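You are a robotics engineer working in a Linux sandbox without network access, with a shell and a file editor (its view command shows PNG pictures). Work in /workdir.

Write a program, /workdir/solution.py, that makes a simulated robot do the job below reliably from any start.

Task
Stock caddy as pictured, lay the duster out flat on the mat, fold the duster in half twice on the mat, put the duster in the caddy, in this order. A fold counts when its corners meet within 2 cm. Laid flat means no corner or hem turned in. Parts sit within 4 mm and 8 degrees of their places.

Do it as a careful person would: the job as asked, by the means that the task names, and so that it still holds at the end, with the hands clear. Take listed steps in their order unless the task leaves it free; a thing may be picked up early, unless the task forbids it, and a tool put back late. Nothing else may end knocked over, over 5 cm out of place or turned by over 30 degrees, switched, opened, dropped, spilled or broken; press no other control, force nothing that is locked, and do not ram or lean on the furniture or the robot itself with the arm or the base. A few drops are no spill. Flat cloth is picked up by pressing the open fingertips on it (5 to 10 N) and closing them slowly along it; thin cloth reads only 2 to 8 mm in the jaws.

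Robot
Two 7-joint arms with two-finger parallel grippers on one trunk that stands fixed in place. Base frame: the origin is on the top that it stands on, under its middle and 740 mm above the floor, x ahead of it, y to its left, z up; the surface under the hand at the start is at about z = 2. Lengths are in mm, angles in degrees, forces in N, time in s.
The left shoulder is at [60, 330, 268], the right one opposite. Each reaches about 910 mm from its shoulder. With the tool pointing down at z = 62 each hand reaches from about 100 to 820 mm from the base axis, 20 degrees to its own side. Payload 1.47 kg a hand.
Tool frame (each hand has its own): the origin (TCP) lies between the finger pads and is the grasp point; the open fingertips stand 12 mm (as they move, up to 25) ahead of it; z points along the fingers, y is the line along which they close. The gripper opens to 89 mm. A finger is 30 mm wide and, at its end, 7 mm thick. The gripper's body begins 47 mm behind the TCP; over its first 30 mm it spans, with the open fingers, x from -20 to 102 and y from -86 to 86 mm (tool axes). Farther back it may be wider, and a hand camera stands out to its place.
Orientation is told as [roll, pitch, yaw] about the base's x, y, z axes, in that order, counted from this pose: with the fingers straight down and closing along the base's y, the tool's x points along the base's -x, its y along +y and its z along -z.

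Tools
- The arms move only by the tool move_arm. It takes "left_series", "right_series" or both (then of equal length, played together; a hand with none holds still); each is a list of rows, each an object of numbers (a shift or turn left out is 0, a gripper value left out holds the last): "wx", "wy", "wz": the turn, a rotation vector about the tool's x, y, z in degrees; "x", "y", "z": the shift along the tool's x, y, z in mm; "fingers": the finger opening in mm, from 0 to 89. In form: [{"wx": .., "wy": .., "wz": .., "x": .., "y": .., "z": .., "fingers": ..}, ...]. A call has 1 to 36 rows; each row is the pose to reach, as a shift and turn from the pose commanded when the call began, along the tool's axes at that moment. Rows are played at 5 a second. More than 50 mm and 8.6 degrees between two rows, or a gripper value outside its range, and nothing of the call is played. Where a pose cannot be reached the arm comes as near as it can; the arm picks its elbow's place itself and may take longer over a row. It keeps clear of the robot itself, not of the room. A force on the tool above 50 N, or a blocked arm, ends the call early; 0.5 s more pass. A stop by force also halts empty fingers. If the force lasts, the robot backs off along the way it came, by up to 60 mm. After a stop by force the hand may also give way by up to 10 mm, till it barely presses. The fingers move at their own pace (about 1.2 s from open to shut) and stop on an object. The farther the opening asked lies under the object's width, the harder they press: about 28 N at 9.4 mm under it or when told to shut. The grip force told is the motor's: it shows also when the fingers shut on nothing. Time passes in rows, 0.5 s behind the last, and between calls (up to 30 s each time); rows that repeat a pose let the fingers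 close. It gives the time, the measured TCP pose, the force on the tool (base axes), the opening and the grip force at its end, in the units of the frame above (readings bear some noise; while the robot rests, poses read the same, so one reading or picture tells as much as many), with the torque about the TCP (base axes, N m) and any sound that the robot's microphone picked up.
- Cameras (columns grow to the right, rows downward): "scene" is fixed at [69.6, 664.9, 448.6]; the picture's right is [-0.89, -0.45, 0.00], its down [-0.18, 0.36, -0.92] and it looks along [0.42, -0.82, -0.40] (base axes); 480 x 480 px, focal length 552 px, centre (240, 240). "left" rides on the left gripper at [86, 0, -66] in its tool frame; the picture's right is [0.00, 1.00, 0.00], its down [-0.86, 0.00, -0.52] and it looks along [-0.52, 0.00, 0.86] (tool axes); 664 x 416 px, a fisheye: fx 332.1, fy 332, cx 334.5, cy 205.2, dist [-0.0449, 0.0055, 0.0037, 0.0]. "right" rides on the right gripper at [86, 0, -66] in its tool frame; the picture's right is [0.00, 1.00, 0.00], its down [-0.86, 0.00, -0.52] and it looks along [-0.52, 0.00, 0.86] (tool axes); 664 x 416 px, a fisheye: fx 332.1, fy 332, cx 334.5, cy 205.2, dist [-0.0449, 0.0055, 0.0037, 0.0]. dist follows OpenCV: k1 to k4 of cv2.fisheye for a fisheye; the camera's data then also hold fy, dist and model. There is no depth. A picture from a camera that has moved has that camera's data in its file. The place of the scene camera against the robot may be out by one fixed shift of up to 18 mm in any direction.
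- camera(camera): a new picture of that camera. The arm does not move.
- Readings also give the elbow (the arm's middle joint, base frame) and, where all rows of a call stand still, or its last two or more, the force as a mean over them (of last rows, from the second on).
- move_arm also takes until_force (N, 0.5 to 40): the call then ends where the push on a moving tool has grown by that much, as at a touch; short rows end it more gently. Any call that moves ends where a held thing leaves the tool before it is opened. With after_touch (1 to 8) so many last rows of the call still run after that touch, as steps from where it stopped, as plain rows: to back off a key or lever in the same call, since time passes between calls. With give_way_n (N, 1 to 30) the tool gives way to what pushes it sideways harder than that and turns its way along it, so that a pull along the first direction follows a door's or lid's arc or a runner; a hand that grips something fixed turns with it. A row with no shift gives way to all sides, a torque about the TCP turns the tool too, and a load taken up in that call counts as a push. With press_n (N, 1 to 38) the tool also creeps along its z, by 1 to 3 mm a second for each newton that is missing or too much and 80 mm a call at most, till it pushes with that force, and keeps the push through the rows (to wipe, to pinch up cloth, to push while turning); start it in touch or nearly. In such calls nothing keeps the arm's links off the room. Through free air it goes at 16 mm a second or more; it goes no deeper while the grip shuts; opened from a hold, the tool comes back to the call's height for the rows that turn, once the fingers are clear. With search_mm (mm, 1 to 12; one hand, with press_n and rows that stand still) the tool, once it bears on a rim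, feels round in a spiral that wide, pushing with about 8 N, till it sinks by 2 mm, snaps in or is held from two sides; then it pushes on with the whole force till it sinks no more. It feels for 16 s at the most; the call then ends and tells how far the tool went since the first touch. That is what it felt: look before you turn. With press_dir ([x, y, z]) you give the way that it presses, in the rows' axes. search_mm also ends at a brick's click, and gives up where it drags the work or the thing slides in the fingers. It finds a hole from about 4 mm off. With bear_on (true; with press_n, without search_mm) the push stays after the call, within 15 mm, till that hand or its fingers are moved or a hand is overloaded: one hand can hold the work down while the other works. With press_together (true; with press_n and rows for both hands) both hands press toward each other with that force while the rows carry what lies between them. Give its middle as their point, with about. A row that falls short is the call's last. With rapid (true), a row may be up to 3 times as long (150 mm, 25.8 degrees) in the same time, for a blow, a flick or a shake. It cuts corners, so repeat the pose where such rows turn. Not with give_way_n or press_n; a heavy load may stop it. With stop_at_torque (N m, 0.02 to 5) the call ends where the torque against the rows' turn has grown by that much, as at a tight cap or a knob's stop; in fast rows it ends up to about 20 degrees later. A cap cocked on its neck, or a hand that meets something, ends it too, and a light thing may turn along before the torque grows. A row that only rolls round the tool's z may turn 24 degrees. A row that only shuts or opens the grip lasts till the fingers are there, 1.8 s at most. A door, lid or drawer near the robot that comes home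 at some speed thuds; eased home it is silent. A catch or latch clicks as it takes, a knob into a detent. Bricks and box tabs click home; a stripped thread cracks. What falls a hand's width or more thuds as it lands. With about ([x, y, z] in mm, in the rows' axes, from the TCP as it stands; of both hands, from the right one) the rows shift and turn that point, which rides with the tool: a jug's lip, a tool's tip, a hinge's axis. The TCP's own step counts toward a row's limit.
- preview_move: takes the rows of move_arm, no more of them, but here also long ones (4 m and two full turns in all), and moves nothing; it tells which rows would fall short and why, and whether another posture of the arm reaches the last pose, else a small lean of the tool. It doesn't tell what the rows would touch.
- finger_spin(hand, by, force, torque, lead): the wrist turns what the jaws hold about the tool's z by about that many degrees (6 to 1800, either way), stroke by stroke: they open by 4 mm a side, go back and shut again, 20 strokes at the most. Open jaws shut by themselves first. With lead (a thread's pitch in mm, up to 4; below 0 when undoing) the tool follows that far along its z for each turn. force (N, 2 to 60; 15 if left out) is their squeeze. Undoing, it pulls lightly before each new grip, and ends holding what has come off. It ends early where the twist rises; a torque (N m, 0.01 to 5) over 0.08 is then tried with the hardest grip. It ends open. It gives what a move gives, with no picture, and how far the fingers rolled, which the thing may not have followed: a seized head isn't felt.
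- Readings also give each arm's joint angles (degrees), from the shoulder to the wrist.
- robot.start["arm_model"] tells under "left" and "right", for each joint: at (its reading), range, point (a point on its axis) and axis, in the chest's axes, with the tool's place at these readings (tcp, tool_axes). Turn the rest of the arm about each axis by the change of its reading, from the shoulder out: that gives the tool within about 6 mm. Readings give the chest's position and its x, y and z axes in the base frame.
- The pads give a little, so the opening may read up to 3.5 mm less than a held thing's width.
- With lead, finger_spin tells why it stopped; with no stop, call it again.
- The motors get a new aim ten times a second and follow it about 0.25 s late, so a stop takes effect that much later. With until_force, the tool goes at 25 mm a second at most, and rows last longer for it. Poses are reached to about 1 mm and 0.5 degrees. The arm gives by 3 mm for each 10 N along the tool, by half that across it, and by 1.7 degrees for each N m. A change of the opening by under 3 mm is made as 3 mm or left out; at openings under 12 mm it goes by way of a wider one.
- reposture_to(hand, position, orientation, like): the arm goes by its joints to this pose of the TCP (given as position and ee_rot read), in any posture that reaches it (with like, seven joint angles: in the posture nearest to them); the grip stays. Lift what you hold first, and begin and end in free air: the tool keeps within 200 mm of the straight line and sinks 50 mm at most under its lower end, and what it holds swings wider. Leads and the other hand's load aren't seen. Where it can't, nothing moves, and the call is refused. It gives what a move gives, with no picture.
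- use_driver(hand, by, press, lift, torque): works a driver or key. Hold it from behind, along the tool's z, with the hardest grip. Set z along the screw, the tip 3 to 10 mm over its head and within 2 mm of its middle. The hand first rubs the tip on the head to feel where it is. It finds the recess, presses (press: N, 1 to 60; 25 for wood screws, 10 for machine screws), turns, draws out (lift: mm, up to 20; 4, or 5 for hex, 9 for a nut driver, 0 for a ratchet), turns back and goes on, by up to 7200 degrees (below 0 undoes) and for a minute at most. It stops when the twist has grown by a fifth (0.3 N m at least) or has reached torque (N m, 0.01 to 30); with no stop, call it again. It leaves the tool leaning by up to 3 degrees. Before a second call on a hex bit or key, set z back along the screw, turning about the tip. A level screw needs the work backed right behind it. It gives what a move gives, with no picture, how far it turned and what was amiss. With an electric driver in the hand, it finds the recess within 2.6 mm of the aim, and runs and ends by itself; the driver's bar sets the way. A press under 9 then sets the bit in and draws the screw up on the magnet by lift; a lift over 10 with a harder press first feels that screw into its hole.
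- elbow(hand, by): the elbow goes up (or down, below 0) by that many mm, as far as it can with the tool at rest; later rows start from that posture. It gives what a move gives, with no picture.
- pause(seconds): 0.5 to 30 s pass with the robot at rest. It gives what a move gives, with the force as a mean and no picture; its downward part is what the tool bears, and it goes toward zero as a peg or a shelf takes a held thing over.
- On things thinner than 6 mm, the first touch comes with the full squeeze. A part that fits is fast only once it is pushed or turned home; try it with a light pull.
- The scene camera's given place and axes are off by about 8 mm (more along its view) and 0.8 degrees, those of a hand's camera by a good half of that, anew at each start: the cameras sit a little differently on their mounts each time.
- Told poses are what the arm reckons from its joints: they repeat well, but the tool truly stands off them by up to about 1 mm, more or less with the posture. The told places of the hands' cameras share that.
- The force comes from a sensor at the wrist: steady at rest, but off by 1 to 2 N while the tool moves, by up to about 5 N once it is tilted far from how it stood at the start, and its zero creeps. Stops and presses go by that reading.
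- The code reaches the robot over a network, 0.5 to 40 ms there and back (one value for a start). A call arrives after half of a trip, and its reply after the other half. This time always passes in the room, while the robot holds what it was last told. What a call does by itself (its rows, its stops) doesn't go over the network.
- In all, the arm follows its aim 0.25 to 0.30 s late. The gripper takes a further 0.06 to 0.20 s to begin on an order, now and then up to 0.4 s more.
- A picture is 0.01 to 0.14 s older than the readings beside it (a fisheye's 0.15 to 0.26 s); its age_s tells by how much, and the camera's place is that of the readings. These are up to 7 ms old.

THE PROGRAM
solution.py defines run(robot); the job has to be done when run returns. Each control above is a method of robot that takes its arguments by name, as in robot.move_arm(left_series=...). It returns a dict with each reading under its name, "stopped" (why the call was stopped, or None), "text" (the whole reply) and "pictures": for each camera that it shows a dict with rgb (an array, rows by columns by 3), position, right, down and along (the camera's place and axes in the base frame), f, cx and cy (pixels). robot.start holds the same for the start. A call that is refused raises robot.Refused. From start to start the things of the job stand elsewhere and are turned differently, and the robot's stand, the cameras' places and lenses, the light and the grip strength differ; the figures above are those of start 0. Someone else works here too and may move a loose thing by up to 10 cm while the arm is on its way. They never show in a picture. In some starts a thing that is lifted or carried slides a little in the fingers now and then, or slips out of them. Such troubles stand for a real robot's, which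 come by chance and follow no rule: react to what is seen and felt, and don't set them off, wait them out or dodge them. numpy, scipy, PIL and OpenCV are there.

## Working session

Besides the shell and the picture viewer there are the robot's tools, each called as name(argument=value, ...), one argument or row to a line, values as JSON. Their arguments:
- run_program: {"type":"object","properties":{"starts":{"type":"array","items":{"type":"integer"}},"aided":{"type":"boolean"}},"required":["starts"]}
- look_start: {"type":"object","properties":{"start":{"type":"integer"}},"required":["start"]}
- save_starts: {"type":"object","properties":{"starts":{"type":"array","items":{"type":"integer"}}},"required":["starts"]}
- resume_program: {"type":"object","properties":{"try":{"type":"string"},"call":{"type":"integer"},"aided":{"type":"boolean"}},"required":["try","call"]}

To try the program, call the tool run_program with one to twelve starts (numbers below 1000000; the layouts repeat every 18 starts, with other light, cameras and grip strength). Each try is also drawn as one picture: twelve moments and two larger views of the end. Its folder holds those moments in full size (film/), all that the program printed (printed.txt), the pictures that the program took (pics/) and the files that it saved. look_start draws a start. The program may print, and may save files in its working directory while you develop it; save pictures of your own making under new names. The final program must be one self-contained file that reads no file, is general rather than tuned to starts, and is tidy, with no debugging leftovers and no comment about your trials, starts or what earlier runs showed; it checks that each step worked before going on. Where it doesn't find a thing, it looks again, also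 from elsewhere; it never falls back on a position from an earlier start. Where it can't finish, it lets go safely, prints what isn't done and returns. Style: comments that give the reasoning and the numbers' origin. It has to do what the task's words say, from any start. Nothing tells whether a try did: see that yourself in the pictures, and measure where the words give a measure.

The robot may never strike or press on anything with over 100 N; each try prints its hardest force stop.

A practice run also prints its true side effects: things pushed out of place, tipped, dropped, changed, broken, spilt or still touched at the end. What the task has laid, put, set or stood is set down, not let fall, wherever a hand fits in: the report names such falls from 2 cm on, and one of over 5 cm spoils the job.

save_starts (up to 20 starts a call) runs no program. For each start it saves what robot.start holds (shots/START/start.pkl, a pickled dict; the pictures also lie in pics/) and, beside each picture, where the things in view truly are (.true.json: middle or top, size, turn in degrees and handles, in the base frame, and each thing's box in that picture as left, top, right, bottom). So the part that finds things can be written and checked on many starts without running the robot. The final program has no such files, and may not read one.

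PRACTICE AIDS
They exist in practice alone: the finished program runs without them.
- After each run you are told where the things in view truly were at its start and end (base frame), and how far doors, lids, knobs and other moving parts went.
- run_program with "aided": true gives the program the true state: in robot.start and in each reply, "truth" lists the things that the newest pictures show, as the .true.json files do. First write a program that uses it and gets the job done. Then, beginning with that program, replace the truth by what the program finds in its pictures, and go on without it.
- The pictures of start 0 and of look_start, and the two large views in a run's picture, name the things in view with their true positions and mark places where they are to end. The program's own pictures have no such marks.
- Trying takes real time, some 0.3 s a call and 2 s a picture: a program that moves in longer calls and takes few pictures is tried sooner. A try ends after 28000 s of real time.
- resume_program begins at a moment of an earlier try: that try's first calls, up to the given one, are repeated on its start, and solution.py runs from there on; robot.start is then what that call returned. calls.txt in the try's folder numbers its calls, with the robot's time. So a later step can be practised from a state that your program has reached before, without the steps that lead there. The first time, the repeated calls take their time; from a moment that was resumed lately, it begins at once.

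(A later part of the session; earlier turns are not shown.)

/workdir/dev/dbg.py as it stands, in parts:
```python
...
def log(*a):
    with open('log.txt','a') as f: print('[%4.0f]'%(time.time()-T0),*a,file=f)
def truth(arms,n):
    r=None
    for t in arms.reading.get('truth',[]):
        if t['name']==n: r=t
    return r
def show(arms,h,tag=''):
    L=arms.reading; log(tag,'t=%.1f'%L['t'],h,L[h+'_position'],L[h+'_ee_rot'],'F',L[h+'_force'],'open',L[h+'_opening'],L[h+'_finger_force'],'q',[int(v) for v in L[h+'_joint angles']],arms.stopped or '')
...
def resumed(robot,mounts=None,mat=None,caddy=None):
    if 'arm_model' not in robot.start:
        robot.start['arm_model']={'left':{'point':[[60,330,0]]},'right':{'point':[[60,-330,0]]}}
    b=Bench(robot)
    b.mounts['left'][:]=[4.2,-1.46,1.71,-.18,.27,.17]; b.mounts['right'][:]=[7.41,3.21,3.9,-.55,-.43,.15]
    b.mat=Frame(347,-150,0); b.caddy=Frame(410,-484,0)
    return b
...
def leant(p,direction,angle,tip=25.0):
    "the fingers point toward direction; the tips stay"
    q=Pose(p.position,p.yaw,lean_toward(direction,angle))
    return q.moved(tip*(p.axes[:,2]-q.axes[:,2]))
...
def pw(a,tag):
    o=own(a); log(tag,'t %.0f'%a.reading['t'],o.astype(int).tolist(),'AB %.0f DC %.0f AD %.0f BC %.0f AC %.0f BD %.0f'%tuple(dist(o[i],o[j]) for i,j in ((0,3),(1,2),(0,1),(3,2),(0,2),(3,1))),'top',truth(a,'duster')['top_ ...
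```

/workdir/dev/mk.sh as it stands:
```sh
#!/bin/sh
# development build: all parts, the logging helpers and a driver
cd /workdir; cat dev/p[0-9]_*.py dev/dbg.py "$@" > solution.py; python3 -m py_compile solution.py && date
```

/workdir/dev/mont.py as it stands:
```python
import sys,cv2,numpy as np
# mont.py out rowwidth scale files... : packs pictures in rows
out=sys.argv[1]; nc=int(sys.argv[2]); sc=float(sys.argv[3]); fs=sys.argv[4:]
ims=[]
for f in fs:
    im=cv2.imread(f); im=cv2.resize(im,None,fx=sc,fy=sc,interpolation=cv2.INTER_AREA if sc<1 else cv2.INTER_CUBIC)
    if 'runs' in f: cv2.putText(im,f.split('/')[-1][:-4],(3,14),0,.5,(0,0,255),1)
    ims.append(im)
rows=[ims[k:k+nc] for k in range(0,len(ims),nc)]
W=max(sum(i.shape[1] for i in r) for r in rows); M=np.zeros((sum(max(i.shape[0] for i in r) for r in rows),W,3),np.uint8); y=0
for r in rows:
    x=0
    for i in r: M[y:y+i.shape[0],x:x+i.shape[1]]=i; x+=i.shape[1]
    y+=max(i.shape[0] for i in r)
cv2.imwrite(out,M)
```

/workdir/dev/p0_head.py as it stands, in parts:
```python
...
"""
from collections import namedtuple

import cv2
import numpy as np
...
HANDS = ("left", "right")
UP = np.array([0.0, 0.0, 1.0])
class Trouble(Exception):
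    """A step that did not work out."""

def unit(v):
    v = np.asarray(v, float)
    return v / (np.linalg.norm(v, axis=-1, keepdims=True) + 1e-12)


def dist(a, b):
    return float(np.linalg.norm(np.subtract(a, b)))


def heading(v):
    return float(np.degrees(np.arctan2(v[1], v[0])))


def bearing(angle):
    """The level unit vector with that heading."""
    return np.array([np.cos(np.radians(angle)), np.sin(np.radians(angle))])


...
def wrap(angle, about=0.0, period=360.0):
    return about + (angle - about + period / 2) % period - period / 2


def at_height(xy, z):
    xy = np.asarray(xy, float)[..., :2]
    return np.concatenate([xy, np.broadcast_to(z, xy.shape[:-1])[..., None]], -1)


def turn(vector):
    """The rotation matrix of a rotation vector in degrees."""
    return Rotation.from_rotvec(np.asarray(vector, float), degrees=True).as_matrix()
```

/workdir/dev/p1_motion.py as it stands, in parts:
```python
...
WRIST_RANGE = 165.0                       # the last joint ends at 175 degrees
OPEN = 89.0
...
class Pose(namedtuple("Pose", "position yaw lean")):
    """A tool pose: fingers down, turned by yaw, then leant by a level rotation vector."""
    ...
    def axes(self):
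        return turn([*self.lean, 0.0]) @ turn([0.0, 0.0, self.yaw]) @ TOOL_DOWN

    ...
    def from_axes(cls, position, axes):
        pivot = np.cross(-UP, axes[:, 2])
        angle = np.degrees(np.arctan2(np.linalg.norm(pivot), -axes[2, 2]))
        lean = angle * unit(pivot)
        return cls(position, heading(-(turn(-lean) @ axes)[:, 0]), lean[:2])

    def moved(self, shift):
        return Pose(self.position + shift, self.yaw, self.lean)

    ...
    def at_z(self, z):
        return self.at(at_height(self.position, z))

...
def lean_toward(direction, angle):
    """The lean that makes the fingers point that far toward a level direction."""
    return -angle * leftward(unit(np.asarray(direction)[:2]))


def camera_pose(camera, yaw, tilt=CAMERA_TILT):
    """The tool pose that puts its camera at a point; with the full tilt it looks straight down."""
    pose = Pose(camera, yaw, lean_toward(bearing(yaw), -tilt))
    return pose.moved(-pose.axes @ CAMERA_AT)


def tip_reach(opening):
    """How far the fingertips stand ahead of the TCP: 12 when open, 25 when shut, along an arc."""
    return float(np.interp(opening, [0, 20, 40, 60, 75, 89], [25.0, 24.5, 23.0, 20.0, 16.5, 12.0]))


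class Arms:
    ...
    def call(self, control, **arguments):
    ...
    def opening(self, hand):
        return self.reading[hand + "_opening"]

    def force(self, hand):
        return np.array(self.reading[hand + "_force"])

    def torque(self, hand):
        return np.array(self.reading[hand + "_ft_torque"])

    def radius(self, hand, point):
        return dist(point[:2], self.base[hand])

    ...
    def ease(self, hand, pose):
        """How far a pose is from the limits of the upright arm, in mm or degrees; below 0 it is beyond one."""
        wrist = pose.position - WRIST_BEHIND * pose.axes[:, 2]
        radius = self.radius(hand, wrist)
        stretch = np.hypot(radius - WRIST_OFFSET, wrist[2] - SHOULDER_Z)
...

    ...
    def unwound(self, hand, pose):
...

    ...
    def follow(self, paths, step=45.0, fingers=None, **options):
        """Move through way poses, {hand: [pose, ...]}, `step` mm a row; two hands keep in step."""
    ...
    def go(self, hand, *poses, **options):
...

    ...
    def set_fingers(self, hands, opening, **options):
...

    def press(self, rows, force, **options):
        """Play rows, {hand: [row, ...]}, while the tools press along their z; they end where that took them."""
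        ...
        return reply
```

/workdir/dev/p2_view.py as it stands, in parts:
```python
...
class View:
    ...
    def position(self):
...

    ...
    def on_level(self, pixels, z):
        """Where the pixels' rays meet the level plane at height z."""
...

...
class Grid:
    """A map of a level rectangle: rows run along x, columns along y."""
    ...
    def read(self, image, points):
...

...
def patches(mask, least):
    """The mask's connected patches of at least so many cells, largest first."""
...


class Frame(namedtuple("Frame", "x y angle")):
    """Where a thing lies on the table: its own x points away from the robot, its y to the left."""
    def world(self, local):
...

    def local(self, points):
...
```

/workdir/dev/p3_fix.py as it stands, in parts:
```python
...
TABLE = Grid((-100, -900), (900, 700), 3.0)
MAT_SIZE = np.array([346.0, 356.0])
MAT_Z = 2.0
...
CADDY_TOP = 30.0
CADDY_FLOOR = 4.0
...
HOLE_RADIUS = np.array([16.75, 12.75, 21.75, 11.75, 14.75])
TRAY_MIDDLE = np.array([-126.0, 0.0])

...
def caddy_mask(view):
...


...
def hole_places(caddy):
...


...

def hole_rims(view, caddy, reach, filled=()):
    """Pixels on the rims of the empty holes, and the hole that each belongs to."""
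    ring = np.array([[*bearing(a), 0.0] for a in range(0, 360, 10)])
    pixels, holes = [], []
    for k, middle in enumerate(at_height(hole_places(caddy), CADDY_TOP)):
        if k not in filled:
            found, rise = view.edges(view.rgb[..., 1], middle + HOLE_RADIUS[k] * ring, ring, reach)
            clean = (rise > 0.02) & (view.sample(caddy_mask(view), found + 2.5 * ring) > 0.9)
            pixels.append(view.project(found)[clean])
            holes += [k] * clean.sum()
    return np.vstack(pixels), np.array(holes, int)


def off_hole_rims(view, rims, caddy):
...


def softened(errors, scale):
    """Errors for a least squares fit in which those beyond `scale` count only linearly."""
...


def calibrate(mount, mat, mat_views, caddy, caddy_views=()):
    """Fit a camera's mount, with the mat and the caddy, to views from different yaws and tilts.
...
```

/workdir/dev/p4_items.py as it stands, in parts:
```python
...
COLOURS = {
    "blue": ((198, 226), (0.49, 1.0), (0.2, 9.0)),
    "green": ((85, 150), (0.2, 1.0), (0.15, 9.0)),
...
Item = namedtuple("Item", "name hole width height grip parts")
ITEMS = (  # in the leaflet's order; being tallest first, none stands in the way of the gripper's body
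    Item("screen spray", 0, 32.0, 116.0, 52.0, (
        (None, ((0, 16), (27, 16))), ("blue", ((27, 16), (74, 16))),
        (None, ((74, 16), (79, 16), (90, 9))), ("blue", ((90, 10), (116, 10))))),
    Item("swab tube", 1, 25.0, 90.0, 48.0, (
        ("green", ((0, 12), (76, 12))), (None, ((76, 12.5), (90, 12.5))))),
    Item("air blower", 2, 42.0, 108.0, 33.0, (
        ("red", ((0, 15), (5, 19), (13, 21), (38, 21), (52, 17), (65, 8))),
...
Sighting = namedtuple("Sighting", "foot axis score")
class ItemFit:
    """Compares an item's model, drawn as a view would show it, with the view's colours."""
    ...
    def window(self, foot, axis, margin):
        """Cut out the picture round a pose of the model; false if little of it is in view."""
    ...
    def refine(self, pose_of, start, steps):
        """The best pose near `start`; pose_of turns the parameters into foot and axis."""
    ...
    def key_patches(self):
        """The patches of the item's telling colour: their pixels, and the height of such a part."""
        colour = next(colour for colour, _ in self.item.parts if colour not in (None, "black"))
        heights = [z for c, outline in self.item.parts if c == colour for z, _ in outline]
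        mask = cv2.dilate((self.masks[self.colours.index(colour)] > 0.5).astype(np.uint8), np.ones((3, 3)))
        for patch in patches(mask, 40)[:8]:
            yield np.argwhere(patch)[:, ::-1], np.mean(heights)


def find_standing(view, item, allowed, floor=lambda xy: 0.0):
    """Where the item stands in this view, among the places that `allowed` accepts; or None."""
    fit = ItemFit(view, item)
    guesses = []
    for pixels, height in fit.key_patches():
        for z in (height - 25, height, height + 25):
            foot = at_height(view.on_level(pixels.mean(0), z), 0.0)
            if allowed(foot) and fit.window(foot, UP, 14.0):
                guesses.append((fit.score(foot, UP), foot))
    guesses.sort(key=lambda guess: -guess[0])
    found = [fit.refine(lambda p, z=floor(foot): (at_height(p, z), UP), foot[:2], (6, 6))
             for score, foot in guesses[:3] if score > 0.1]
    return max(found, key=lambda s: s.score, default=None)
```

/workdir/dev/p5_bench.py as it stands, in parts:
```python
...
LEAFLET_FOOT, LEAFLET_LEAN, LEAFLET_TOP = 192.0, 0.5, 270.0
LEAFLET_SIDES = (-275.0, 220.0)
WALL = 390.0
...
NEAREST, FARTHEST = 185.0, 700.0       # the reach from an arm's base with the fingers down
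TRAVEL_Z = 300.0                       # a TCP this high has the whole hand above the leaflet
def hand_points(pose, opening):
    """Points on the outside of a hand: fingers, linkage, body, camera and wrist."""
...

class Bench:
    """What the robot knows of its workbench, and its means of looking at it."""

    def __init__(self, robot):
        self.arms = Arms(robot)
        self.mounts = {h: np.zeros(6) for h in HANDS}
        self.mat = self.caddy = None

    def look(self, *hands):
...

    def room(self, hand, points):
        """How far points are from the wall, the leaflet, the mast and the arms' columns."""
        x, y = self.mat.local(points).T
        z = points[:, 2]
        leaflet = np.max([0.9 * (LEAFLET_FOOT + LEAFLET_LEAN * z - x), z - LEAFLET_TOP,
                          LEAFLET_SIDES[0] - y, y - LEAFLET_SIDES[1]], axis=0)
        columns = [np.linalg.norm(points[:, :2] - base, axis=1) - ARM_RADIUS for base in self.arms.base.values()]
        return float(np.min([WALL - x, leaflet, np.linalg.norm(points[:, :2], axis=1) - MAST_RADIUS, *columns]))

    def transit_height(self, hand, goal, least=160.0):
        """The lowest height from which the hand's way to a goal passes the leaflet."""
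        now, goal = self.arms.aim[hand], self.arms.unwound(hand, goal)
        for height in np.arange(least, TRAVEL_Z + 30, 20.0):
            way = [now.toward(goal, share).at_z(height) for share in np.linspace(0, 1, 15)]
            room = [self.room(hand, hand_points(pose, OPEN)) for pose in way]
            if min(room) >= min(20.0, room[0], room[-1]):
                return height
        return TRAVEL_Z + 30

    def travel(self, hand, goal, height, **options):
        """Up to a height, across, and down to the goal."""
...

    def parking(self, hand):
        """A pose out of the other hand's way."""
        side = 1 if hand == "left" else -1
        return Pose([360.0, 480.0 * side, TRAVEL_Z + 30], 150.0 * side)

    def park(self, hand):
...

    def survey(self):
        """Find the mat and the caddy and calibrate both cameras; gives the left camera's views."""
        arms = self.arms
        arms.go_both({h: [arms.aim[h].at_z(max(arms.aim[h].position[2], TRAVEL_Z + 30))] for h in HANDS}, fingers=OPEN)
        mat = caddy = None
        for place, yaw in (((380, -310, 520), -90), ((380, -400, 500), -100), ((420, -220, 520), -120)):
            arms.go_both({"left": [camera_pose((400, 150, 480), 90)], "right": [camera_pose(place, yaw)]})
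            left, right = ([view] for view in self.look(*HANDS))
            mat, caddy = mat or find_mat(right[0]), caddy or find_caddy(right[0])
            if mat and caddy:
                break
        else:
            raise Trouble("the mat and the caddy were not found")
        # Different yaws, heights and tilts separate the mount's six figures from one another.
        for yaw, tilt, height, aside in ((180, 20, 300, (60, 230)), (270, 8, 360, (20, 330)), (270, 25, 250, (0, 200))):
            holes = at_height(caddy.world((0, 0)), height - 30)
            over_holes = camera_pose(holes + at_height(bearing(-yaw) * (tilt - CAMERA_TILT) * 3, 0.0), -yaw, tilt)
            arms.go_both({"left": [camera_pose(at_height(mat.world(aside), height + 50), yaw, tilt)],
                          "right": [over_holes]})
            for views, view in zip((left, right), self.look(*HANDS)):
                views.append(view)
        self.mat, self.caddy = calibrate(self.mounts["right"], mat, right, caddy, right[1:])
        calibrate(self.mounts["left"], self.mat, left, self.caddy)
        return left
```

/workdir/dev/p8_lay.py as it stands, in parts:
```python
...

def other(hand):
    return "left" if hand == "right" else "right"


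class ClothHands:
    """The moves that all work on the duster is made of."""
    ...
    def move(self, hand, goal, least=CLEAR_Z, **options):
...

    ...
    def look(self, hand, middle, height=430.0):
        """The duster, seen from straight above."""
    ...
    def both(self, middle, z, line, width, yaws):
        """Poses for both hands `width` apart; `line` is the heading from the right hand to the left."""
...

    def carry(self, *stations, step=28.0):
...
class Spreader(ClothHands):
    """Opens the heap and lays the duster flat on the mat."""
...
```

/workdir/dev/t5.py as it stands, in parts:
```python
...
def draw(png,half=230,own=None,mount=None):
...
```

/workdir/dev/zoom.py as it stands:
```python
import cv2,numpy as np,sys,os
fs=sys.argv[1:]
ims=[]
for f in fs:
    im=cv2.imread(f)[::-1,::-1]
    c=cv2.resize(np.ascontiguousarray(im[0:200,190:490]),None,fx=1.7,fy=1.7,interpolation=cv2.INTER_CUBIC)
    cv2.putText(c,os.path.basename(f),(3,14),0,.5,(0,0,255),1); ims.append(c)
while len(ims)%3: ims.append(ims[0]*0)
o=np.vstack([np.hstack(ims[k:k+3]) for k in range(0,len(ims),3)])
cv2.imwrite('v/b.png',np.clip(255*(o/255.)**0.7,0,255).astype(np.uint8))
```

```bash
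cd /workdir; cat > dev/c21.py <<'EOF'
def run(robot):
    b=resumed(robot); a=b.arms; f=Spreader(b); h='right'
    pw(a,'start')
    b.travel('left',camera_pose((130,-90,110),-25,-18),250); b.look('left')
    P=a.aim[h]
    a.go(h,leant(P.moved([0,-3,-4]),[0,-1],35),step=10); pw(a,'bent'); b.look('left')
    a.set_fingers([h],30); pw(a,'opened')
    a.go(h,a.aim[h].moved(-40*a.aim[h].axes[:,2]),P.at_z(130)); pw(a,'up'); b.look('left')
    a.go(h,P.moved([0,0,0]).at_z(37),fingers=45); pw(a,'down'); b.look('left')
    a.call('move_arm',right_series=[{'fingers':float(v),'z':0.01*k} for k,v in enumerate([39,33,27,21,15,9,0,0,0])]); pw(a,'shut'); b.look('left')
    f.carry({h:P.moved([0,40,90])},step=15); pw(a,'lift'); b.look('left')
    b.park('left')
    X=256; Y=-483
    f.carry({h:Pose([330,-130,215],-180)},{h:Pose([X,Y+108,215],-180)},step=25); pw(a,'over'); a.call('camera',camera='scene')
    f.carry(*({h:Pose([X,Y+y,z],-180)} for y,z in ((100,175),(80,150),(-30,52),(-55,40))),step=20); pw(a,'down'); b.look(h)
    a.set_fingers([h],25); pw(a,'opened')
    a.go(h,a.aim[h].at_z(180)); pw(a,'up'); a.call('camera',camera='scene')
    f.look(h,(290,-483),250)
EOF
sh dev/mk.sh dev/c21.py
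```

```text
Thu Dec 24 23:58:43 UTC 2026
```

resume_program(
  try="042_start0",
  call=255,
  aided=true,
)

```text
start 0: the program ran to its end; ended at 528 s after 35 calls; force stops 0; side effects: none; picture: runs/043_start0/film.png
truly, at the start (base frame, mm): screen spray middle [449.0, 274.0, 58.0], turned 85.0 degrees; swab tube middle [626.0, 182.0, 45.0], turned -84.0 degrees; air blower middle [498.0, 130.0, 54.0], turned -149.0 degrees; keyboard brush middle [426.0, 58.0, 48.0], turned -137.0 degrees; putty pot middle [402.0, 115.0, 30.0], turned 148.0 degrees; duster middle [184.0, 205.0, 17.0], its own corners [[280.0, 258.0, 1.0], [250.0, 203.0, 29.0], [96.0, 129.0, 1.0], [108.0, 250.0, 17.0]], 25% lying open; mat top [347.0, -150.0, 2.0], turned -90.0 degrees; caddy top [288.0, -475.0, 4.0], turned -90.0 degrees; leaflet middle [643.0, -158.0, 133.0], turned -89.0 degrees
truly, at the end (base frame, mm): screen spray middle [410.0, -394.0, 62.0], turned 60.0 degrees; swab tube middle [410.0, -439.0, 49.0], turned -114.0 degrees; air blower middle [409.0, -488.0, 58.0], turned -157.0 degrees; keyboard brush middle [410.0, -536.0, 52.0], turned -167.0 degrees; putty pot middle [410.0, -576.0, 34.0], turned 118.0 degrees; duster middle [271.0, -485.0, 12.0], its own corners [[203.0, -405.0, 5.0], [225.0, -446.0, 8.0], [202.0, -435.0, 15.0], [214.0, -436.0, 5.0]], 27% lying open; mat top [347.0, -150.0, 2.0], turned -90.0 degrees; caddy top [284.0, -483.0, 4.0], turned -90.0 degrees; caddy middle [313.0, -483.0, 15.0], turned -90.0 degrees; black plug middle [339.0, -779.0, 6.0], turned -90.0 degrees; black video lead middle [264.0, -825.0, 3.0]; black plug middle [339.0, -871.0, 6.0], turned -90.0 degrees
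```

```bash
cd /workdir; R=$(ls -d runs/* | tail -1); cut -c1-250 $R/log.txt; python3 dev/zoom.py $(ls $R/pics/*left.png | tail -n 6)
```

```text
[ 186] start t 471 [[299, -72, 2], [315, -107, 6], [297, -101, 21], [300, -104, 2]] AB 32 DC 24 AD 39 BC 19 AC 35 BD 16 top 37.0 0.24 open 88.4 3.6
[ 255] bent t 486 [[301, -75, 2], [316, -111, 6], [300, -105, 19], [302, -105, 3]] AB 30 DC 21 AD 39 BC 16 AC 34 BD 16 top 36.0 0.23 open 88.4 4.0
[ 270] opened t 488 [[300, -73, 2], [316, -108, 6], [297, -100, 19], [301, -103, 3]] AB 30 DC 24 AD 39 BC 17 AC 32 BD 16 top 31.0 0.25 open 88.4 30.0
[ 274] up t 490 [[300, -72, 2], [316, -107, 6], [297, -99, 20], [302, -102, 3]] AB 30 DC 25 AD 39 BC 18 AC 33 BD 15 top 29.0 0.26 open 88.4 30.0
[ 278] down t 492 [[300, -72, 2], [316, -107, 6], [297, -99, 20], [302, -102, 3]] AB 30 DC 25 AD 39 BC 18 AC 33 BD 15 top 29.0 0.26 open 88.4 44.7
[ 293] shut t 497 [[301, -72, 2], [316, -107, 6], [298, -102, 18], [302, -102, 3]] AB 30 DC 22 AD 38 BC 16 AC 34 BD 15 top 28.0 0.25 open 88.4 3.1
[ 308] lift t 500 [[301, -87, 2], [318, -125, 11], [299, -112, 13], [304, -117, 3]] AB 30 DC 23 AD 43 BC 12 AC 27 BD 18 top 120.0 0.15 open 88.4 3.1
[ 367] over t 517 [[202, -365, 46], [224, -369, 88], [206, -356, 85], [214, -375, 62]] AB 22 DC 22 AD 48 BC 31 AC 40 BD 28 top 205.0 0.09 open 88.4 3.1
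[ 386] down t 520 [[203, -405, 5], [225, -446, 8], [203, -436, 16], [214, -436, 5]] AB 33 DC 25 AD 47 BC 16 AC 33 BD 15 top 31.0 0.25 open 88.4 3.1
[ 397] opened t 523 [[203, -405, 5], [225, -446, 8], [202, -435, 15], [214, -436, 5]] AB 33 DC 26 AD 47 BC 16 AC 32 BD 15 top 28.0 0.27 open 88.4 25.2
[ 401] up t 524 [[203, -405, 5], [225, -446, 8], [202, -435, 15], [214, -436, 5]] AB 33 DC 26 AD 47 BC 16 AC 32 BD 15 top 29.0 0.27 open 88.4 25.2
[ 407] LOOK area 0.28 t=528 own [[203, -405, 5], [225, -446, 8], [202, -435, 15], [214, -436, 5]] open 0.27 top 29.0 
[ 407] [(array([ 196., -552.]), 103, 2.3), (array([ 341., -551.]), 94, 0.6), (array([ 316., -404.]), 127, 4.3), (array([ 203., -406.]), 100, 2.1)]
```

```bash
cd /workdir; R=runs/043_start0; python3 dev/mont.py v/a.png 3 0.7 $(ls $R/pics/*.png | tail -n 4)
```

```text
(no output)
```

View /workdir/v/b.png

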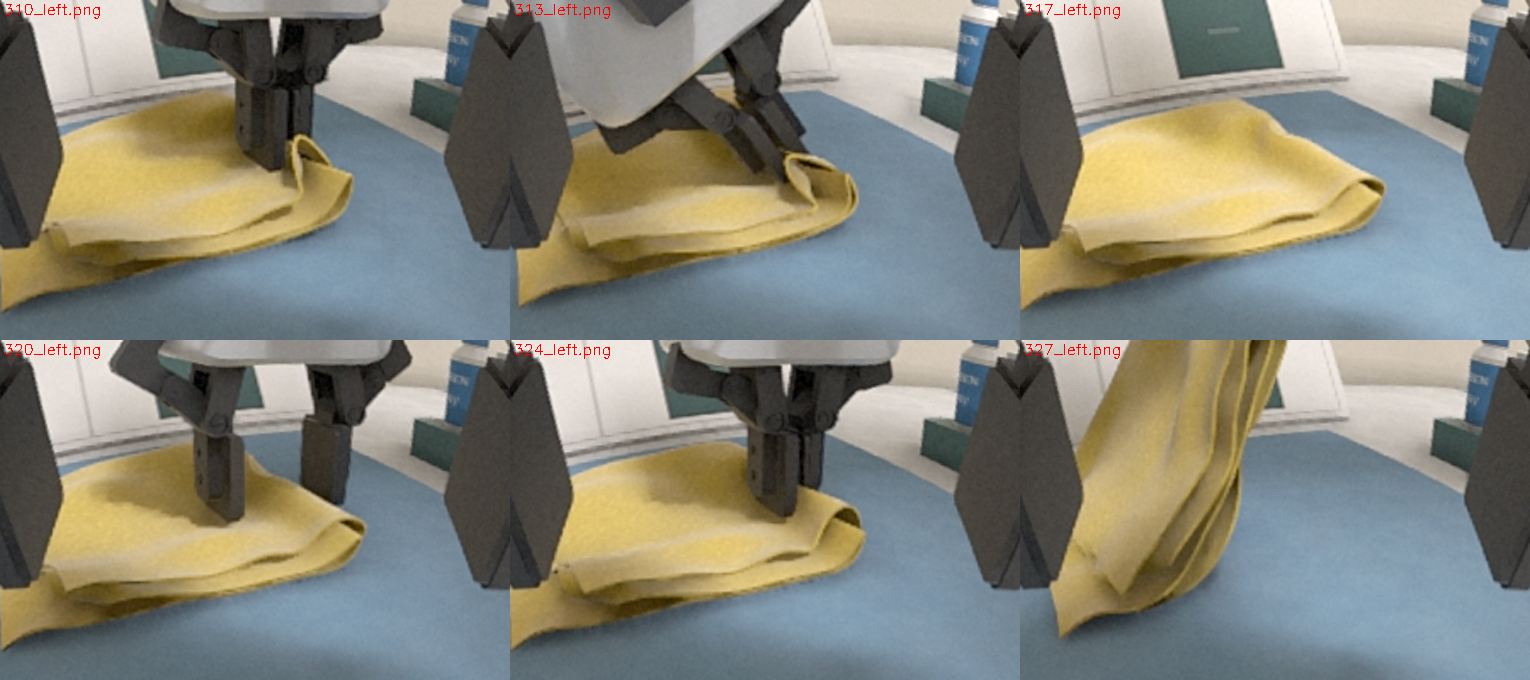

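View /workdir/v/a.png

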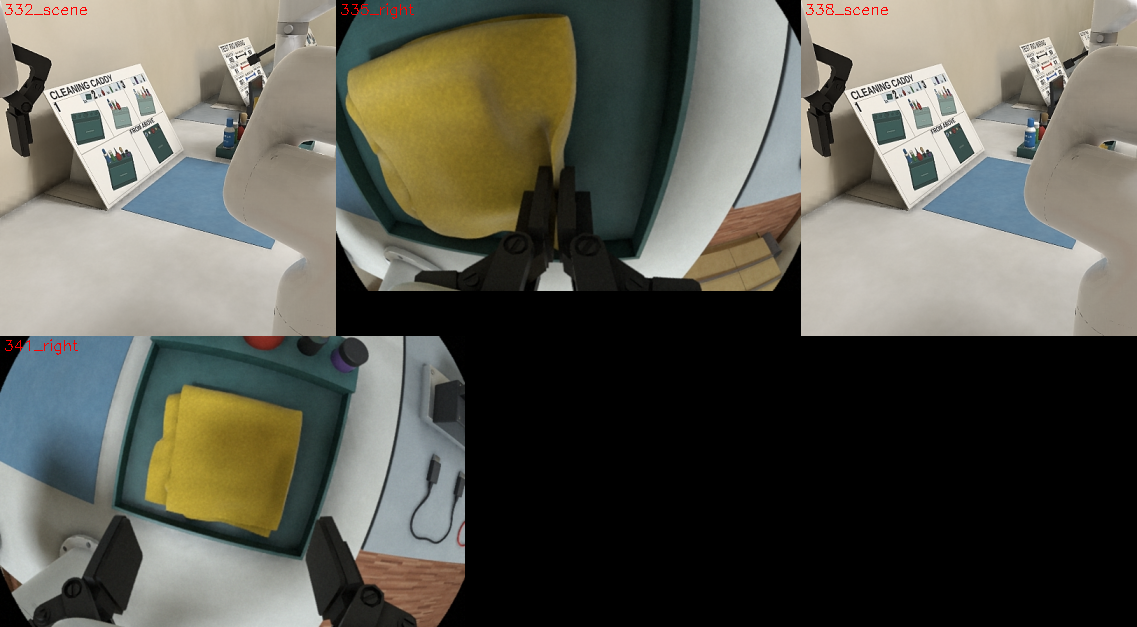

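```bash
cd /workdir; python3 - <<'EOF'
import re
p='dev/p4_items.py'; s=open(p).read()
s=s.replace('"blue": ((198, 226), (0.49, 1.0), (0.2, 9.0))','"blue": ((198, 226), (0.46, 1.0), (0.2, 9.0))')
s=s.replace('Item("air blower", 2, 42.0, 108.0, 33.0,','Item("air blower", 2, 42.0, 108.0, 40.5,')
i=s.index('def find_standing')
s=s[:i]+'''    def standing(self, allowed, floor):
        """The best upright pose, among the places that `allowed` accepts."""
        guesses = []
        for pixels, height in self.key_patches():
            for z in (height - 25, height, height + 25):
                foot = at_height(self.view.on_level(pixels.mean(0), z), 0.0)
                if allowed(foot) and self.window(foot, UP, 14.0):
                    guesses.append((self.score(foot, UP), foot))
        guesses.sort(key=lambda guess: -guess[0])
        return best_of(self.refine(lambda p, z=floor(foot): (at_height(p, z), UP), foot[:2], (6, 6))
                       for score, foot in guesses[:3] if score > 0.1)

    def lying(self, allowed, floor):
        """The best pose on its side, as after a fall."""
        guesses = []
        for pixels, height in self.key_patches():
            middle = self.view.on_level(pixels.mean(0), self.item.width / 2)

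            def pose_of(p, height=height, z=floor(middle) + self.item.width / 2):
                axis = at_height(bearing(p[2]), 0.0)
                return at_height(p, z) - height * axis, axis

            for start in ([*middle, angle] for angle in range(0, 360, 30)):
                if allowed(middle) and self.window(*pose_of(start), 14.0):
                    guesses.append((self.score(*pose_of(start)), pose_of, start))
        guesses.sort(key=lambda guess: -guess[0])
        return best_of(self.refine(pose_of, start, (6, 6, 15)) for score, pose_of, start in guesses[:3] if score > 0.15)


def best_of(sightings):
    return max(sightings, key=lambda sighting: sighting.score, default=Sighting(None, None, 0.0))


def find_item(views, item, allowed, floor):
    """The best sighting in these views. From one side a standing item can pass for a lying one
    farther off, so lying has to fit clearly better."""
    fits = [ItemFit(view, item) for view in views]
    upright = best_of(fit.standing(allowed, floor) for fit in fits)
    fallen = best_of(fit.lying(allowed, floor) for fit in fits if upright.score < 0.7)
    return fallen if fallen.score > upright.score + 0.12 else upright


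'''
s=s.replace("            yield np.argwhere(patch)[:, ::-1], np.mean(heights)\n\n\n    def standing","            yield np.argwhere(patch)[:, ::-1], np.mean(heights)\n\n    def standing")
open(p,'w').write(s)
EOF
cat > dev/p6_stock.py <<'EOF'
# ---------------------------------------------------------------------------------------------
# Stocking the caddy
# ---------------------------------------------------------------------------------------------

CARRY_Z = 150.0   # a carried item's foot passes 30 mm over the tallest item in the caddy
JAW_PLAY = 18.0   # the jaws come down this much wider than the item
GOOD_FIT = 0.42   # the overlap from which a sighting counts; true ones reach 0.5 to 0.9
HOLE_DEPTH = CADDY_TOP - CADDY_FLOOR


class Stocker:
    """Brings each item to its hole. The right hand does it; the left passes on what is too far."""

    def __init__(self, bench, views):
        self.bench, self.arms = bench, bench.arms
        self.filled = set()
        self.seen = {}
        self.note(views)

    def floor(self, point):
        return MAT_Z if (np.abs(self.bench.mat.local(point)) < MAT_SIZE / 2).all() else 0.0

    def open_table(self, point):
        """Whether a loose item can be there: not in the leaflet, which shows look-alikes, nor in the holes."""
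        x, y = self.bench.mat.local(point)
        in_leaflet = x > LEAFLET_FOOT and LEAFLET_SIDES[0] < y < LEAFLET_SIDES[1] - 40
        in_holes = (np.abs(self.bench.caddy.local(point)) < (35, 115)).all()
        in_reach = min(self.arms.radius(h, point) for h in HANDS) < FARTHEST + 100
        return x < WALL and in_reach and not in_leaflet and not in_holes

    def loose(self):
        return [item for item in ITEMS if item.hole not in self.filled]

    def note(self, views):
        """Take the best sighting of each loose item in these views; gives the items seen."""
        found = {item: find_item(views, item, self.open_table, self.floor) for item in self.loose()}
        fresh = {item: sighting for item, sighting in found.items() if sighting.score > GOOD_FIT}
        for item,s in found.items(): logitem(self.arms,item,s)  #DBG
        self.seen.update(fresh)
        return fresh

    def search(self, item):
        """Look over the table from several sides; true as soon as the item shows."""
        self.seen.pop(item, None)
        for hand, aside, yaw in (("right", (60, 60), -270), ("left", (60, 620), 270), ("left", (-20, 380), 20),
                                 ("left", (220, 400), 180), ("right", (60, -60), -180), ("right", (40, -240), -90)):
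            self.bench.park(other(hand))
            goal = camera_pose(at_height(self.bench.mat.world(aside), 400.0), yaw, 8.0)
            try:
                self.bench.travel(hand, goal, TRAVEL_Z, fingers=OPEN)
            except Trouble as why:
                print(f"Looking from where the hand got to: {why}")
            if item in self.note([self.bench.look(hand)]):
                return True
        return False

    def lies(self, item):
        return self.seen[item].axis[2] < 0.5

    def grasp_pose(self, item, foot, yaw):
        return Pose(foot + UP * (item.grip + tip_reach(item.width)), yaw)

    def grasps(self, item):
        """The poses that take the item: a standing one from any side, a lying one across its axis."""
        foot, axis, _ = self.seen[item]
        if not self.lies(item):
            return [self.grasp_pose(item, foot, yaw) for yaw in range(0, 360, 10)]
        middle = foot + 0.4 * item.height * axis
        z = self.floor(middle) + 4 + tip_reach(item.width)
        return [Pose(at_height(middle, z), heading(axis) + side) for side in (0, 180)]

    def clearance(self, item, pose):
        """The room that the open hand has at a pose, from the furniture and the other items."""
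        points = hand_points(pose, item.width + JAW_PLAY)
        return min([self.bench.room(points),
                    *(room_from(points, near, *seen[:2]) for near, seen in self.seen.items() if near != item)])

    def plan_grasp(self, item, hovering):
        """The hand and the pose that take the item with most room. A hand that hovers over it is preferred."""
        options = []
        for hand in HANDS:
            for pose in (self.arms.unwound(hand, grasp) for grasp in self.grasps(item)):
                here = hand == hovering and abs(pose.yaw - self.arms.aim[hand].yaw) < 5 + 15 * self.lies(item)
                farthest = FARTHEST + (15 if hand == "left" else -25) + 15 * here
                wrist = self.arms.wrist(hand, pose.position, pose.yaw)
                if NEAREST < self.arms.radius(hand, pose.position) < farthest and wrist < WRIST_RANGE:
                    room = self.clearance(item, pose)
                    # More than 15 mm of room is of no use; then the right hand, which saves passing
                    # the item on, and a yaw near the one at the caddy decide.
                    merit = min(room, 15.0) + 8 * (hand == "right") + 11 * (here and room > 3)
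                    merit -= abs(abs(pose.yaw) - 240) / 100 + max(wrist - 140, 0) / 5
                    options.append((merit, room, here, hand, pose))
        _, room, here, hand, pose = max(options, key=lambda option: option[0], default=(0, -99, False, None, None))
        if room < -3:
            del self.seen[item]
            raise Trouble(f"no hand can get at the {item.name}")
        return hand, pose, here and dist(pose.position[:2], self.arms.aim[hand].position[:2]) < 15

    def hover(self, item):
        """Bring a hand over the item until a look from there confirms the grasp; gives both."""
        hovering = None
        for _ in range(6):
            if item not in self.seen and not self.search(item):
                raise Trouble(f"the {item.name} was not found")
            hand, grasp, confirmed = self.plan_grasp(item, hovering)
            log('plan',item.name,hand,round(grasp.yaw),'room %.0f'%self.clearance(item,grasp),confirmed)  #DBG
            if confirmed:
                return hand, grasp
            self.bench.park(other(hand))
            self.bench.move(hand, grasp.at_z(max(i.height for i in ITEMS) + 42), fingers=OPEN)
            hovering = hand
            if item not in self.note([self.bench.look(hand)]):
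                hovering = None
                del self.seen[item]
        raise Trouble(f"the {item.name} is not where it seems to be")

    def holds(self, hand, item):
        return abs(self.arms.opening(hand) - item.width) < 0.3 * item.width and self.arms.squeeze(hand) > 3

    def take(self, hand, item, grasp):
        """Come down along the fingers, feeling for anything in the way, and shut them on the item."""
        arms, back = self.arms, -grasp.axes[:, 2]
        above = grasp.moved(back * (arms.aim[hand].position[2] - grasp.position[2]) / back[2])
        del self.seen[item]
        arms.go(hand, above, fingers=item.width + JAW_PLAY)
        if arms.follow({hand: [grasp]}, step=5.0, until_force=6.0):
            arms.set_fingers([hand], item.width - 14)
        show(arms,hand,'shut')  #DBG
        if not self.holds(hand, item):
            raise Trouble(f"the fingers missed the {item.name}")

    def carry(self, hand, item, goal):
        """Lift the item and bring it over a goal, a grasp pose."""
        above = goal.moved(UP * CARRY_Z)
        self.bench.move(hand, above, above.position[2], step=35.0)
        if not self.holds(hand, item):
            raise Trouble(f"the {item.name} slipped out")

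    def set_down(self, hand, item, goal):
        """Lower the item till it touches; it may have slid down in the fingers, so the last 25 mm are felt."""
        self.arms.go(hand, goal.moved(UP * 25), step=30.0)
        self.arms.follow({hand: [goal.moved(UP * -15)]}, step=5.0, until_force=3.0)
        show(self.arms,hand,'set down')  #DBG
        self.let_go(hand, item)

    def let_go(self, hand, item):
        self.arms.set_fingers([hand], item.width + JAW_PLAY)
        now = self.arms.aim[hand]
        clear = now.moved(-80 * now.axes[:, 2])
        self.arms.go(hand, clear, clear.at_z(max(clear.position[2], 165.0)))

    def free_spot(self, item, spots):
        """The first of these places on the mat with no other item near."""
        places = [at_height(self.bench.mat.world(spot), MAT_Z) for spot in spots]
        return max(places, key=lambda place: min(
            [130.0, *(dist(place, seen.foot) for near, seen in self.seen.items() if near != item)]))

    def stand(self, hand, item):
        """Stand the item on the mat, where both hands have room, to be gripped afresh."""
        foot = self.free_spot(item, ((50, 110), (-40, 130), (50, 20)))
        goals = [self.arms.unwound(hand, self.grasp_pose(item, foot, yaw)) for yaw in range(0, 360, 10)]
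        goal = min(goals, key=lambda pose: abs(pose.yaw - self.arms.aim[hand].yaw) + 30 * max(
            25 - min(self.clearance(item, pose), self.arms.ease(hand, pose)), 0))
        self.carry(hand, item, goal)
        self.set_down(hand, item, goal)
        self.seen[item] = Sighting(foot, UP, 1.0)

    def ready_to_raise(self, item):
        """Whether a lying item is on the mat's middle with its top to the left."""
        foot, axis, _ = self.seen[item]
        return abs(wrap(heading(axis) - 90)) < 25 and (np.abs(self.bench.mat.local(foot) - (50, 0)) < 70).all()

    def lay_ready(self, hand, item, grasp):
        """Take a lying item straight from above and lay it where there is room to raise it."""
        foot, axis, _ = self.seen[item]
        place = self.free_spot(item, ((60, 40), (20, 10), (100, 10)))
        goal = Pose(at_height(place, grasp.position[2] - self.floor(grasp.position) + MAT_Z),
                    grasp.yaw + 90 - heading(axis))
        self.take(hand, item, grasp)
        self.carry(hand, item, goal)
        self.set_down(hand, item, goal)
        along = np.array([0.0, 1.0, 0.0])
        self.seen[item] = Sighting(place + UP * item.width / 2 - 0.4 * item.height * along, along, 1.0)

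    def raise_up(self, item):
        """Take a lying item with the hand leaning 50 degrees over its top; a quarter turn then stands it up."""
        foot, axis, _ = self.seen[item]
        height = 0.7 * item.grip + 12
        # The leaning finger's lowest corner is 19 mm under the pad's middle, which is 11 mm ahead of the TCP.
        pad = at_height(foot + height * axis, MAT_Z + 22)
        grasp = Pose(pad, heading(axis), lean_toward(-axis, 50))
        grasp = grasp.moved(-11 * grasp.axes[:, 2])
        self.bench.park("left")
        self.bench.move("right", grasp.moved(-70 * grasp.axes[:, 2]), fingers=item.width + JAW_PLAY)
        self.take("right", item, grasp)
        upright = turn(90 * np.cross(axis, UP))
        place = at_height(foot, MAT_Z)
        goal = Pose.from_axes(place + upright @ (grasp.position - foot), upright @ grasp.axes)
        self.arms.go("right", grasp.moved(UP * 90), goal.moved(UP * 60), step=25.0)
        self.set_down("right", item, goal)
        self.seen[item] = Sighting(place, UP, 1.0)

    def check_caddy(self, view, caddy):
        """Correct a guess at the caddy's place by the rims of its empty holes; false if they are not there."""
        for reach in (4.0, 2.0):
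            rims = hole_rims(view, caddy, reach, self.filled)
            if len(rims[1]) < 14:
                return False
            # Two holes or fewer tell the caddy's turn less well than it is known already.
            free = 3 if len(set(rims[1])) > 2 else 2
            fit = least_squares(lambda p: softened(off_hole_rims(view, rims, Frame(*p, *caddy[free:])), 0.3),
                                caddy[:free])
            caddy = Frame(*fit.x, *caddy[free:])
        log('caddy',np.array(caddy)-self.bench.caddy,len(rims[1]),round(np.median(np.abs(fit.fun)),2))  #DBG
        if np.median(np.abs(fit.fun)) > 0.4:
            return False
        self.bench.caddy = caddy
        return True

    def seat_pose(self, item):
        """The jaws close across the row of holes, and the camera is on the side of the empty ones."""
        caddy = self.bench.caddy
        return self.grasp_pose(item, at_height(hole_places(caddy)[item.hole], CADDY_FLOOR), caddy.angle + 90)

    def over_hole(self, item):
        """Hold the item over its hole, wherever the caddy now is."""
        for _ in range(3):
            self.carry("right", item, self.seat_pose(item))
            if self.check_caddy(self.bench.look("right"), self.bench.caddy):
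                return
            self.bench.relocate_caddy()
        raise Trouble("the caddy's holes were not found")

    def insert(self, item):
        """Lower the item into its hole; false if it keeps landing on the rim."""
        arms = self.arms
        self.over_hole(item)
        seat = self.seat_pose(item)
        arms.go("right", seat.moved(UP * (HOLE_DEPTH + 18)), step=30.0)
        for _ in range(6):
            arms.call("pause", seconds=0.5)
            idle = arms.torque("right")
            arms.follow({"right": [seat.moved(UP * -6)]}, step=5.0, until_force=4.0)
            show(arms,'right','touch %s'%(arms.pose('right').position-seat.position).round(1))  #DBG
            # The holes are only 1.5 mm wider than the items: a light push gets a foot past the edge.
            for _ in range(3):
                before = arms.pose("right").position[2]
                if before > seat.position[2] + 2:
                    arms.press({"right": [{"z": 0.0}] * 4}, 5.0)
                    show(arms,'right','push %s %s'%((arms.pose('right').position-seat.position).round(1),arms.torque('right')-idle))  #DBG
                if arms.pose("right").position[2] > before - 3:
                    break
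            if not self.holds("right", item):
                raise Trouble(f"the {item.name} slipped out")
            if arms.pose("right").position[2] < seat.position[2] + HOLE_DEPTH / 2:
                self.let_go("right", item)
                return True
            # The torque tells on which side the foot stands on the rim; the hole is on the other.
            aside = unit(np.cross(arms.torque("right") - idle, UP))
            arms.go("right", arms.aim["right"].moved(UP * 7))
            seat = seat.moved(1.2 * aside)
            arms.go("right", seat.at_z(arms.aim["right"].position[2]))
        return False

    def seated(self, item):
        """Whether the item shows in its hole, or at least nowhere else."""
        hole = at_height(hole_places(self.bench.caddy)[item.hole], CADDY_FLOOR)
        seen = ItemFit(self.bench.look("right"), item).refine(lambda p: (at_height(p, CADDY_FLOOR), UP), hole[:2], (3, 3))
        log('seated',item.name,(seen.foot-hole).round(1),round(seen.score,2),(truth(self.arms,item.name) or {}).get('centre'))  #DBG
        if (seen.score > 0.25 and dist(seen.foot, hole) < 8) or not self.search(item):
            self.seen[item] = Sighting(hole, UP, 1.0)
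            return True
        return False

    def advance(self, item):
        """Bring the item one step nearer to its hole."""
        hand, grasp = self.hover(item)
        if not self.lies(item):
            self.take(hand, item, grasp)
            if hand == "left" or not self.insert(item):
                self.stand(hand, item)
            elif self.seated(item):
                self.filled.add(item.hole)
        elif self.ready_to_raise(item):
            self.raise_up(item)
        else:
            self.lay_ready(hand, item, grasp)

    def free_hands(self, item):
        """After a mishap: set down what is still held, and rise clear."""
        for hand in HANDS:
            if self.holds(hand, item):
                self.stand(hand, item)
            elif self.arms.aim[hand].position[2] < 150:
                self.let_go(hand, item)

    def stock(self):
        """An item needs two steps at most when all goes well, and two more after a fall."""
        for item in ITEMS * 2:
            for _ in range(7):
                if item.hole in self.filled:
                    break
                try:
                    self.advance(item)
                except Trouble as why:
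                    print(f"Trying again: {why}")
                    log('TROUBLE',why)  #DBG
                    self.free_hands(item)
                    if item not in self.seen and not self.search(item):
                        break
        if self.loose():
            raise Trouble("not in the caddy: " + ", ".join(item.name for item in self.loose()))


EOF
python3 - <<'EOF'
p='/workdir/dev/p0_head.py'; s=open(p).read()
s=s.replace('''def unit(v):''','''def other(hand):
    return "left" if hand == "right" else "right"


def unit(v):''')
s=s.replace("from collections import namedtuple\n","from collections import namedtuple\nfrom itertools import permutations, product\n")
open(p,'w').write(s)
p='/workdir/dev/p1_motion.py'; s=open(p).read()
s=s.replace('''    def force(self, hand):
        return np.array(self.reading[hand + "_force"])
''','''    def squeeze(self, hand):
        return self.reading[hand + "_finger_force"]

    def force(self, hand):
        return np.array(self.reading[hand + "_force"])
''')
open(p,'w').write(s)
p='/workdir/dev/p5_bench.py'; s=open(p).read()
s=s.replace("def room(self, hand, points):","def room(self, points):").replace("self.room(hand, hand_points","self.room(hand_points")
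s=s.replace('''class Bench:''','''def room_from(points, item, foot, axis):
    """How far points are from an item, taken as a cylinder."""
    along = (points - foot) @ axis
    aside = np.linalg.norm(points - foot - along[:, None] * axis, axis=1) - item.width / 2
    return float(np.max([aside, along - item.height, -along], axis=0).min())


class Bench:''')
s=s.replace('''    def parking(self, hand):''','''    def move(self, hand, goal, least=160.0, **options):
        self.travel(hand, goal, self.transit_height(hand, goal, least), **options)

    def parking(self, hand):''')
s=s.replace('''    def survey(self):''','''    def relocate_caddy(self):
        """Find the caddy again by its outline, from above; it may have been moved, but hardly turned round."""
        for yaw, aside in ((-270, (0, 0)), (-180, (40, 100)), (-90, (40, -100))):
            eye = at_height(self.caddy.world(np.add(CADDY_MIDDLE, aside)), 400.0)
            goal = camera_pose(eye, yaw, 15.0)
            outward = unit(goal.position[:2] - self.arms.base["right"])
            goal = goal.moved(at_height(outward * max(260 - self.arms.radius("right", goal.position), 0), 0.0))
            self.move("right", goal, TRAVEL_Z)
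            view = self.look("right")
            caddy = caddy_by_outline(view, self.caddy)
            log('relocate',caddy and np.array(caddy)-self.caddy)  #DBG
            if caddy:
                self.caddy = caddy
                return view
        raise Trouble("the caddy was not found again")

    def survey(self):''')
s=s.replace('''        calibrate(self.mounts["left"], self.mat, left, self.caddy)''','''        calibrate(self.mounts["left"], self.mat, left, self.caddy)  # by the mat alone''')
open(p,'w').write(s)
p='/workdir/dev/p3_fix.py'; s=open(p).read()
s=s.replace("TRAY_MIDDLE = np.array([-126.0, 0.0])","CADDY_SIZE, CADDY_MIDDLE = np.array([256.0, 226.0]), np.array([-97.0, 0.0])\nTRAY_SIZE, TRAY_MIDDLE = np.array([188.0, 216.0]), np.array([-126.0, 0.0])")
s=s.replace('''def hole_rims(''','''def caddy_by_outline(view, before):
    """The caddy as the green rectangle of its size, or None; items and fingers may hide parts of it."""
    green = TABLE.draw(view, caddy_mask(view), CADDY_TOP) > 0.5
    for patch in patches(ndimage.binary_closing(green, iterations=2), 6000 / TABLE.cell ** 2)[:3]:
        grid = Grid(TABLE.points[patch].min(0) - 20, TABLE.points[patch].max(0) + 20, 1.0)
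        fine = ndimage.binary_opening(grid.draw(view, caddy_mask(view), CADDY_TOP) > 0.5)
        points = grid.points[fine & (TABLE.read(ndimage.binary_dilation(patch), grid.points) > 0.5)]
        centre, _, angle = cv2.minAreaRect(points.astype(np.float32))
        box = Frame(*centre, wrap(angle, before.angle, 90))
        if np.abs(np.ptp(box.local(points), axis=0) - CADDY_SIZE).max() < 12:
            return Frame(*box.world(-CADDY_MIDDLE), box.angle)
    return None


def hole_rims(''')
open(p,'w').write(s)
EOF
cat >> dev/dbg.py <<'EOF'
def logitem(arms,item,s):
    t=truth(arms,item.name)
    if s.score>0.3 and t:
        e=(s.foot+s.axis*item.height/2-t['centre'])[:2]
        if s.score<0.5 or s.axis[2]<.5 or np.abs(e).max()>2.5: log('  see',item.name,'%.2f'%s.score,e.round(1),'LYING' if s.axis[2]<.5 else '')
    elif s.score>0.3: log('  see',item.name,'%.2f'%s.score,s.foot.round(),'LYING' if s.axis[2]<.5 else '')
EOF
```

```text
(no output)
```

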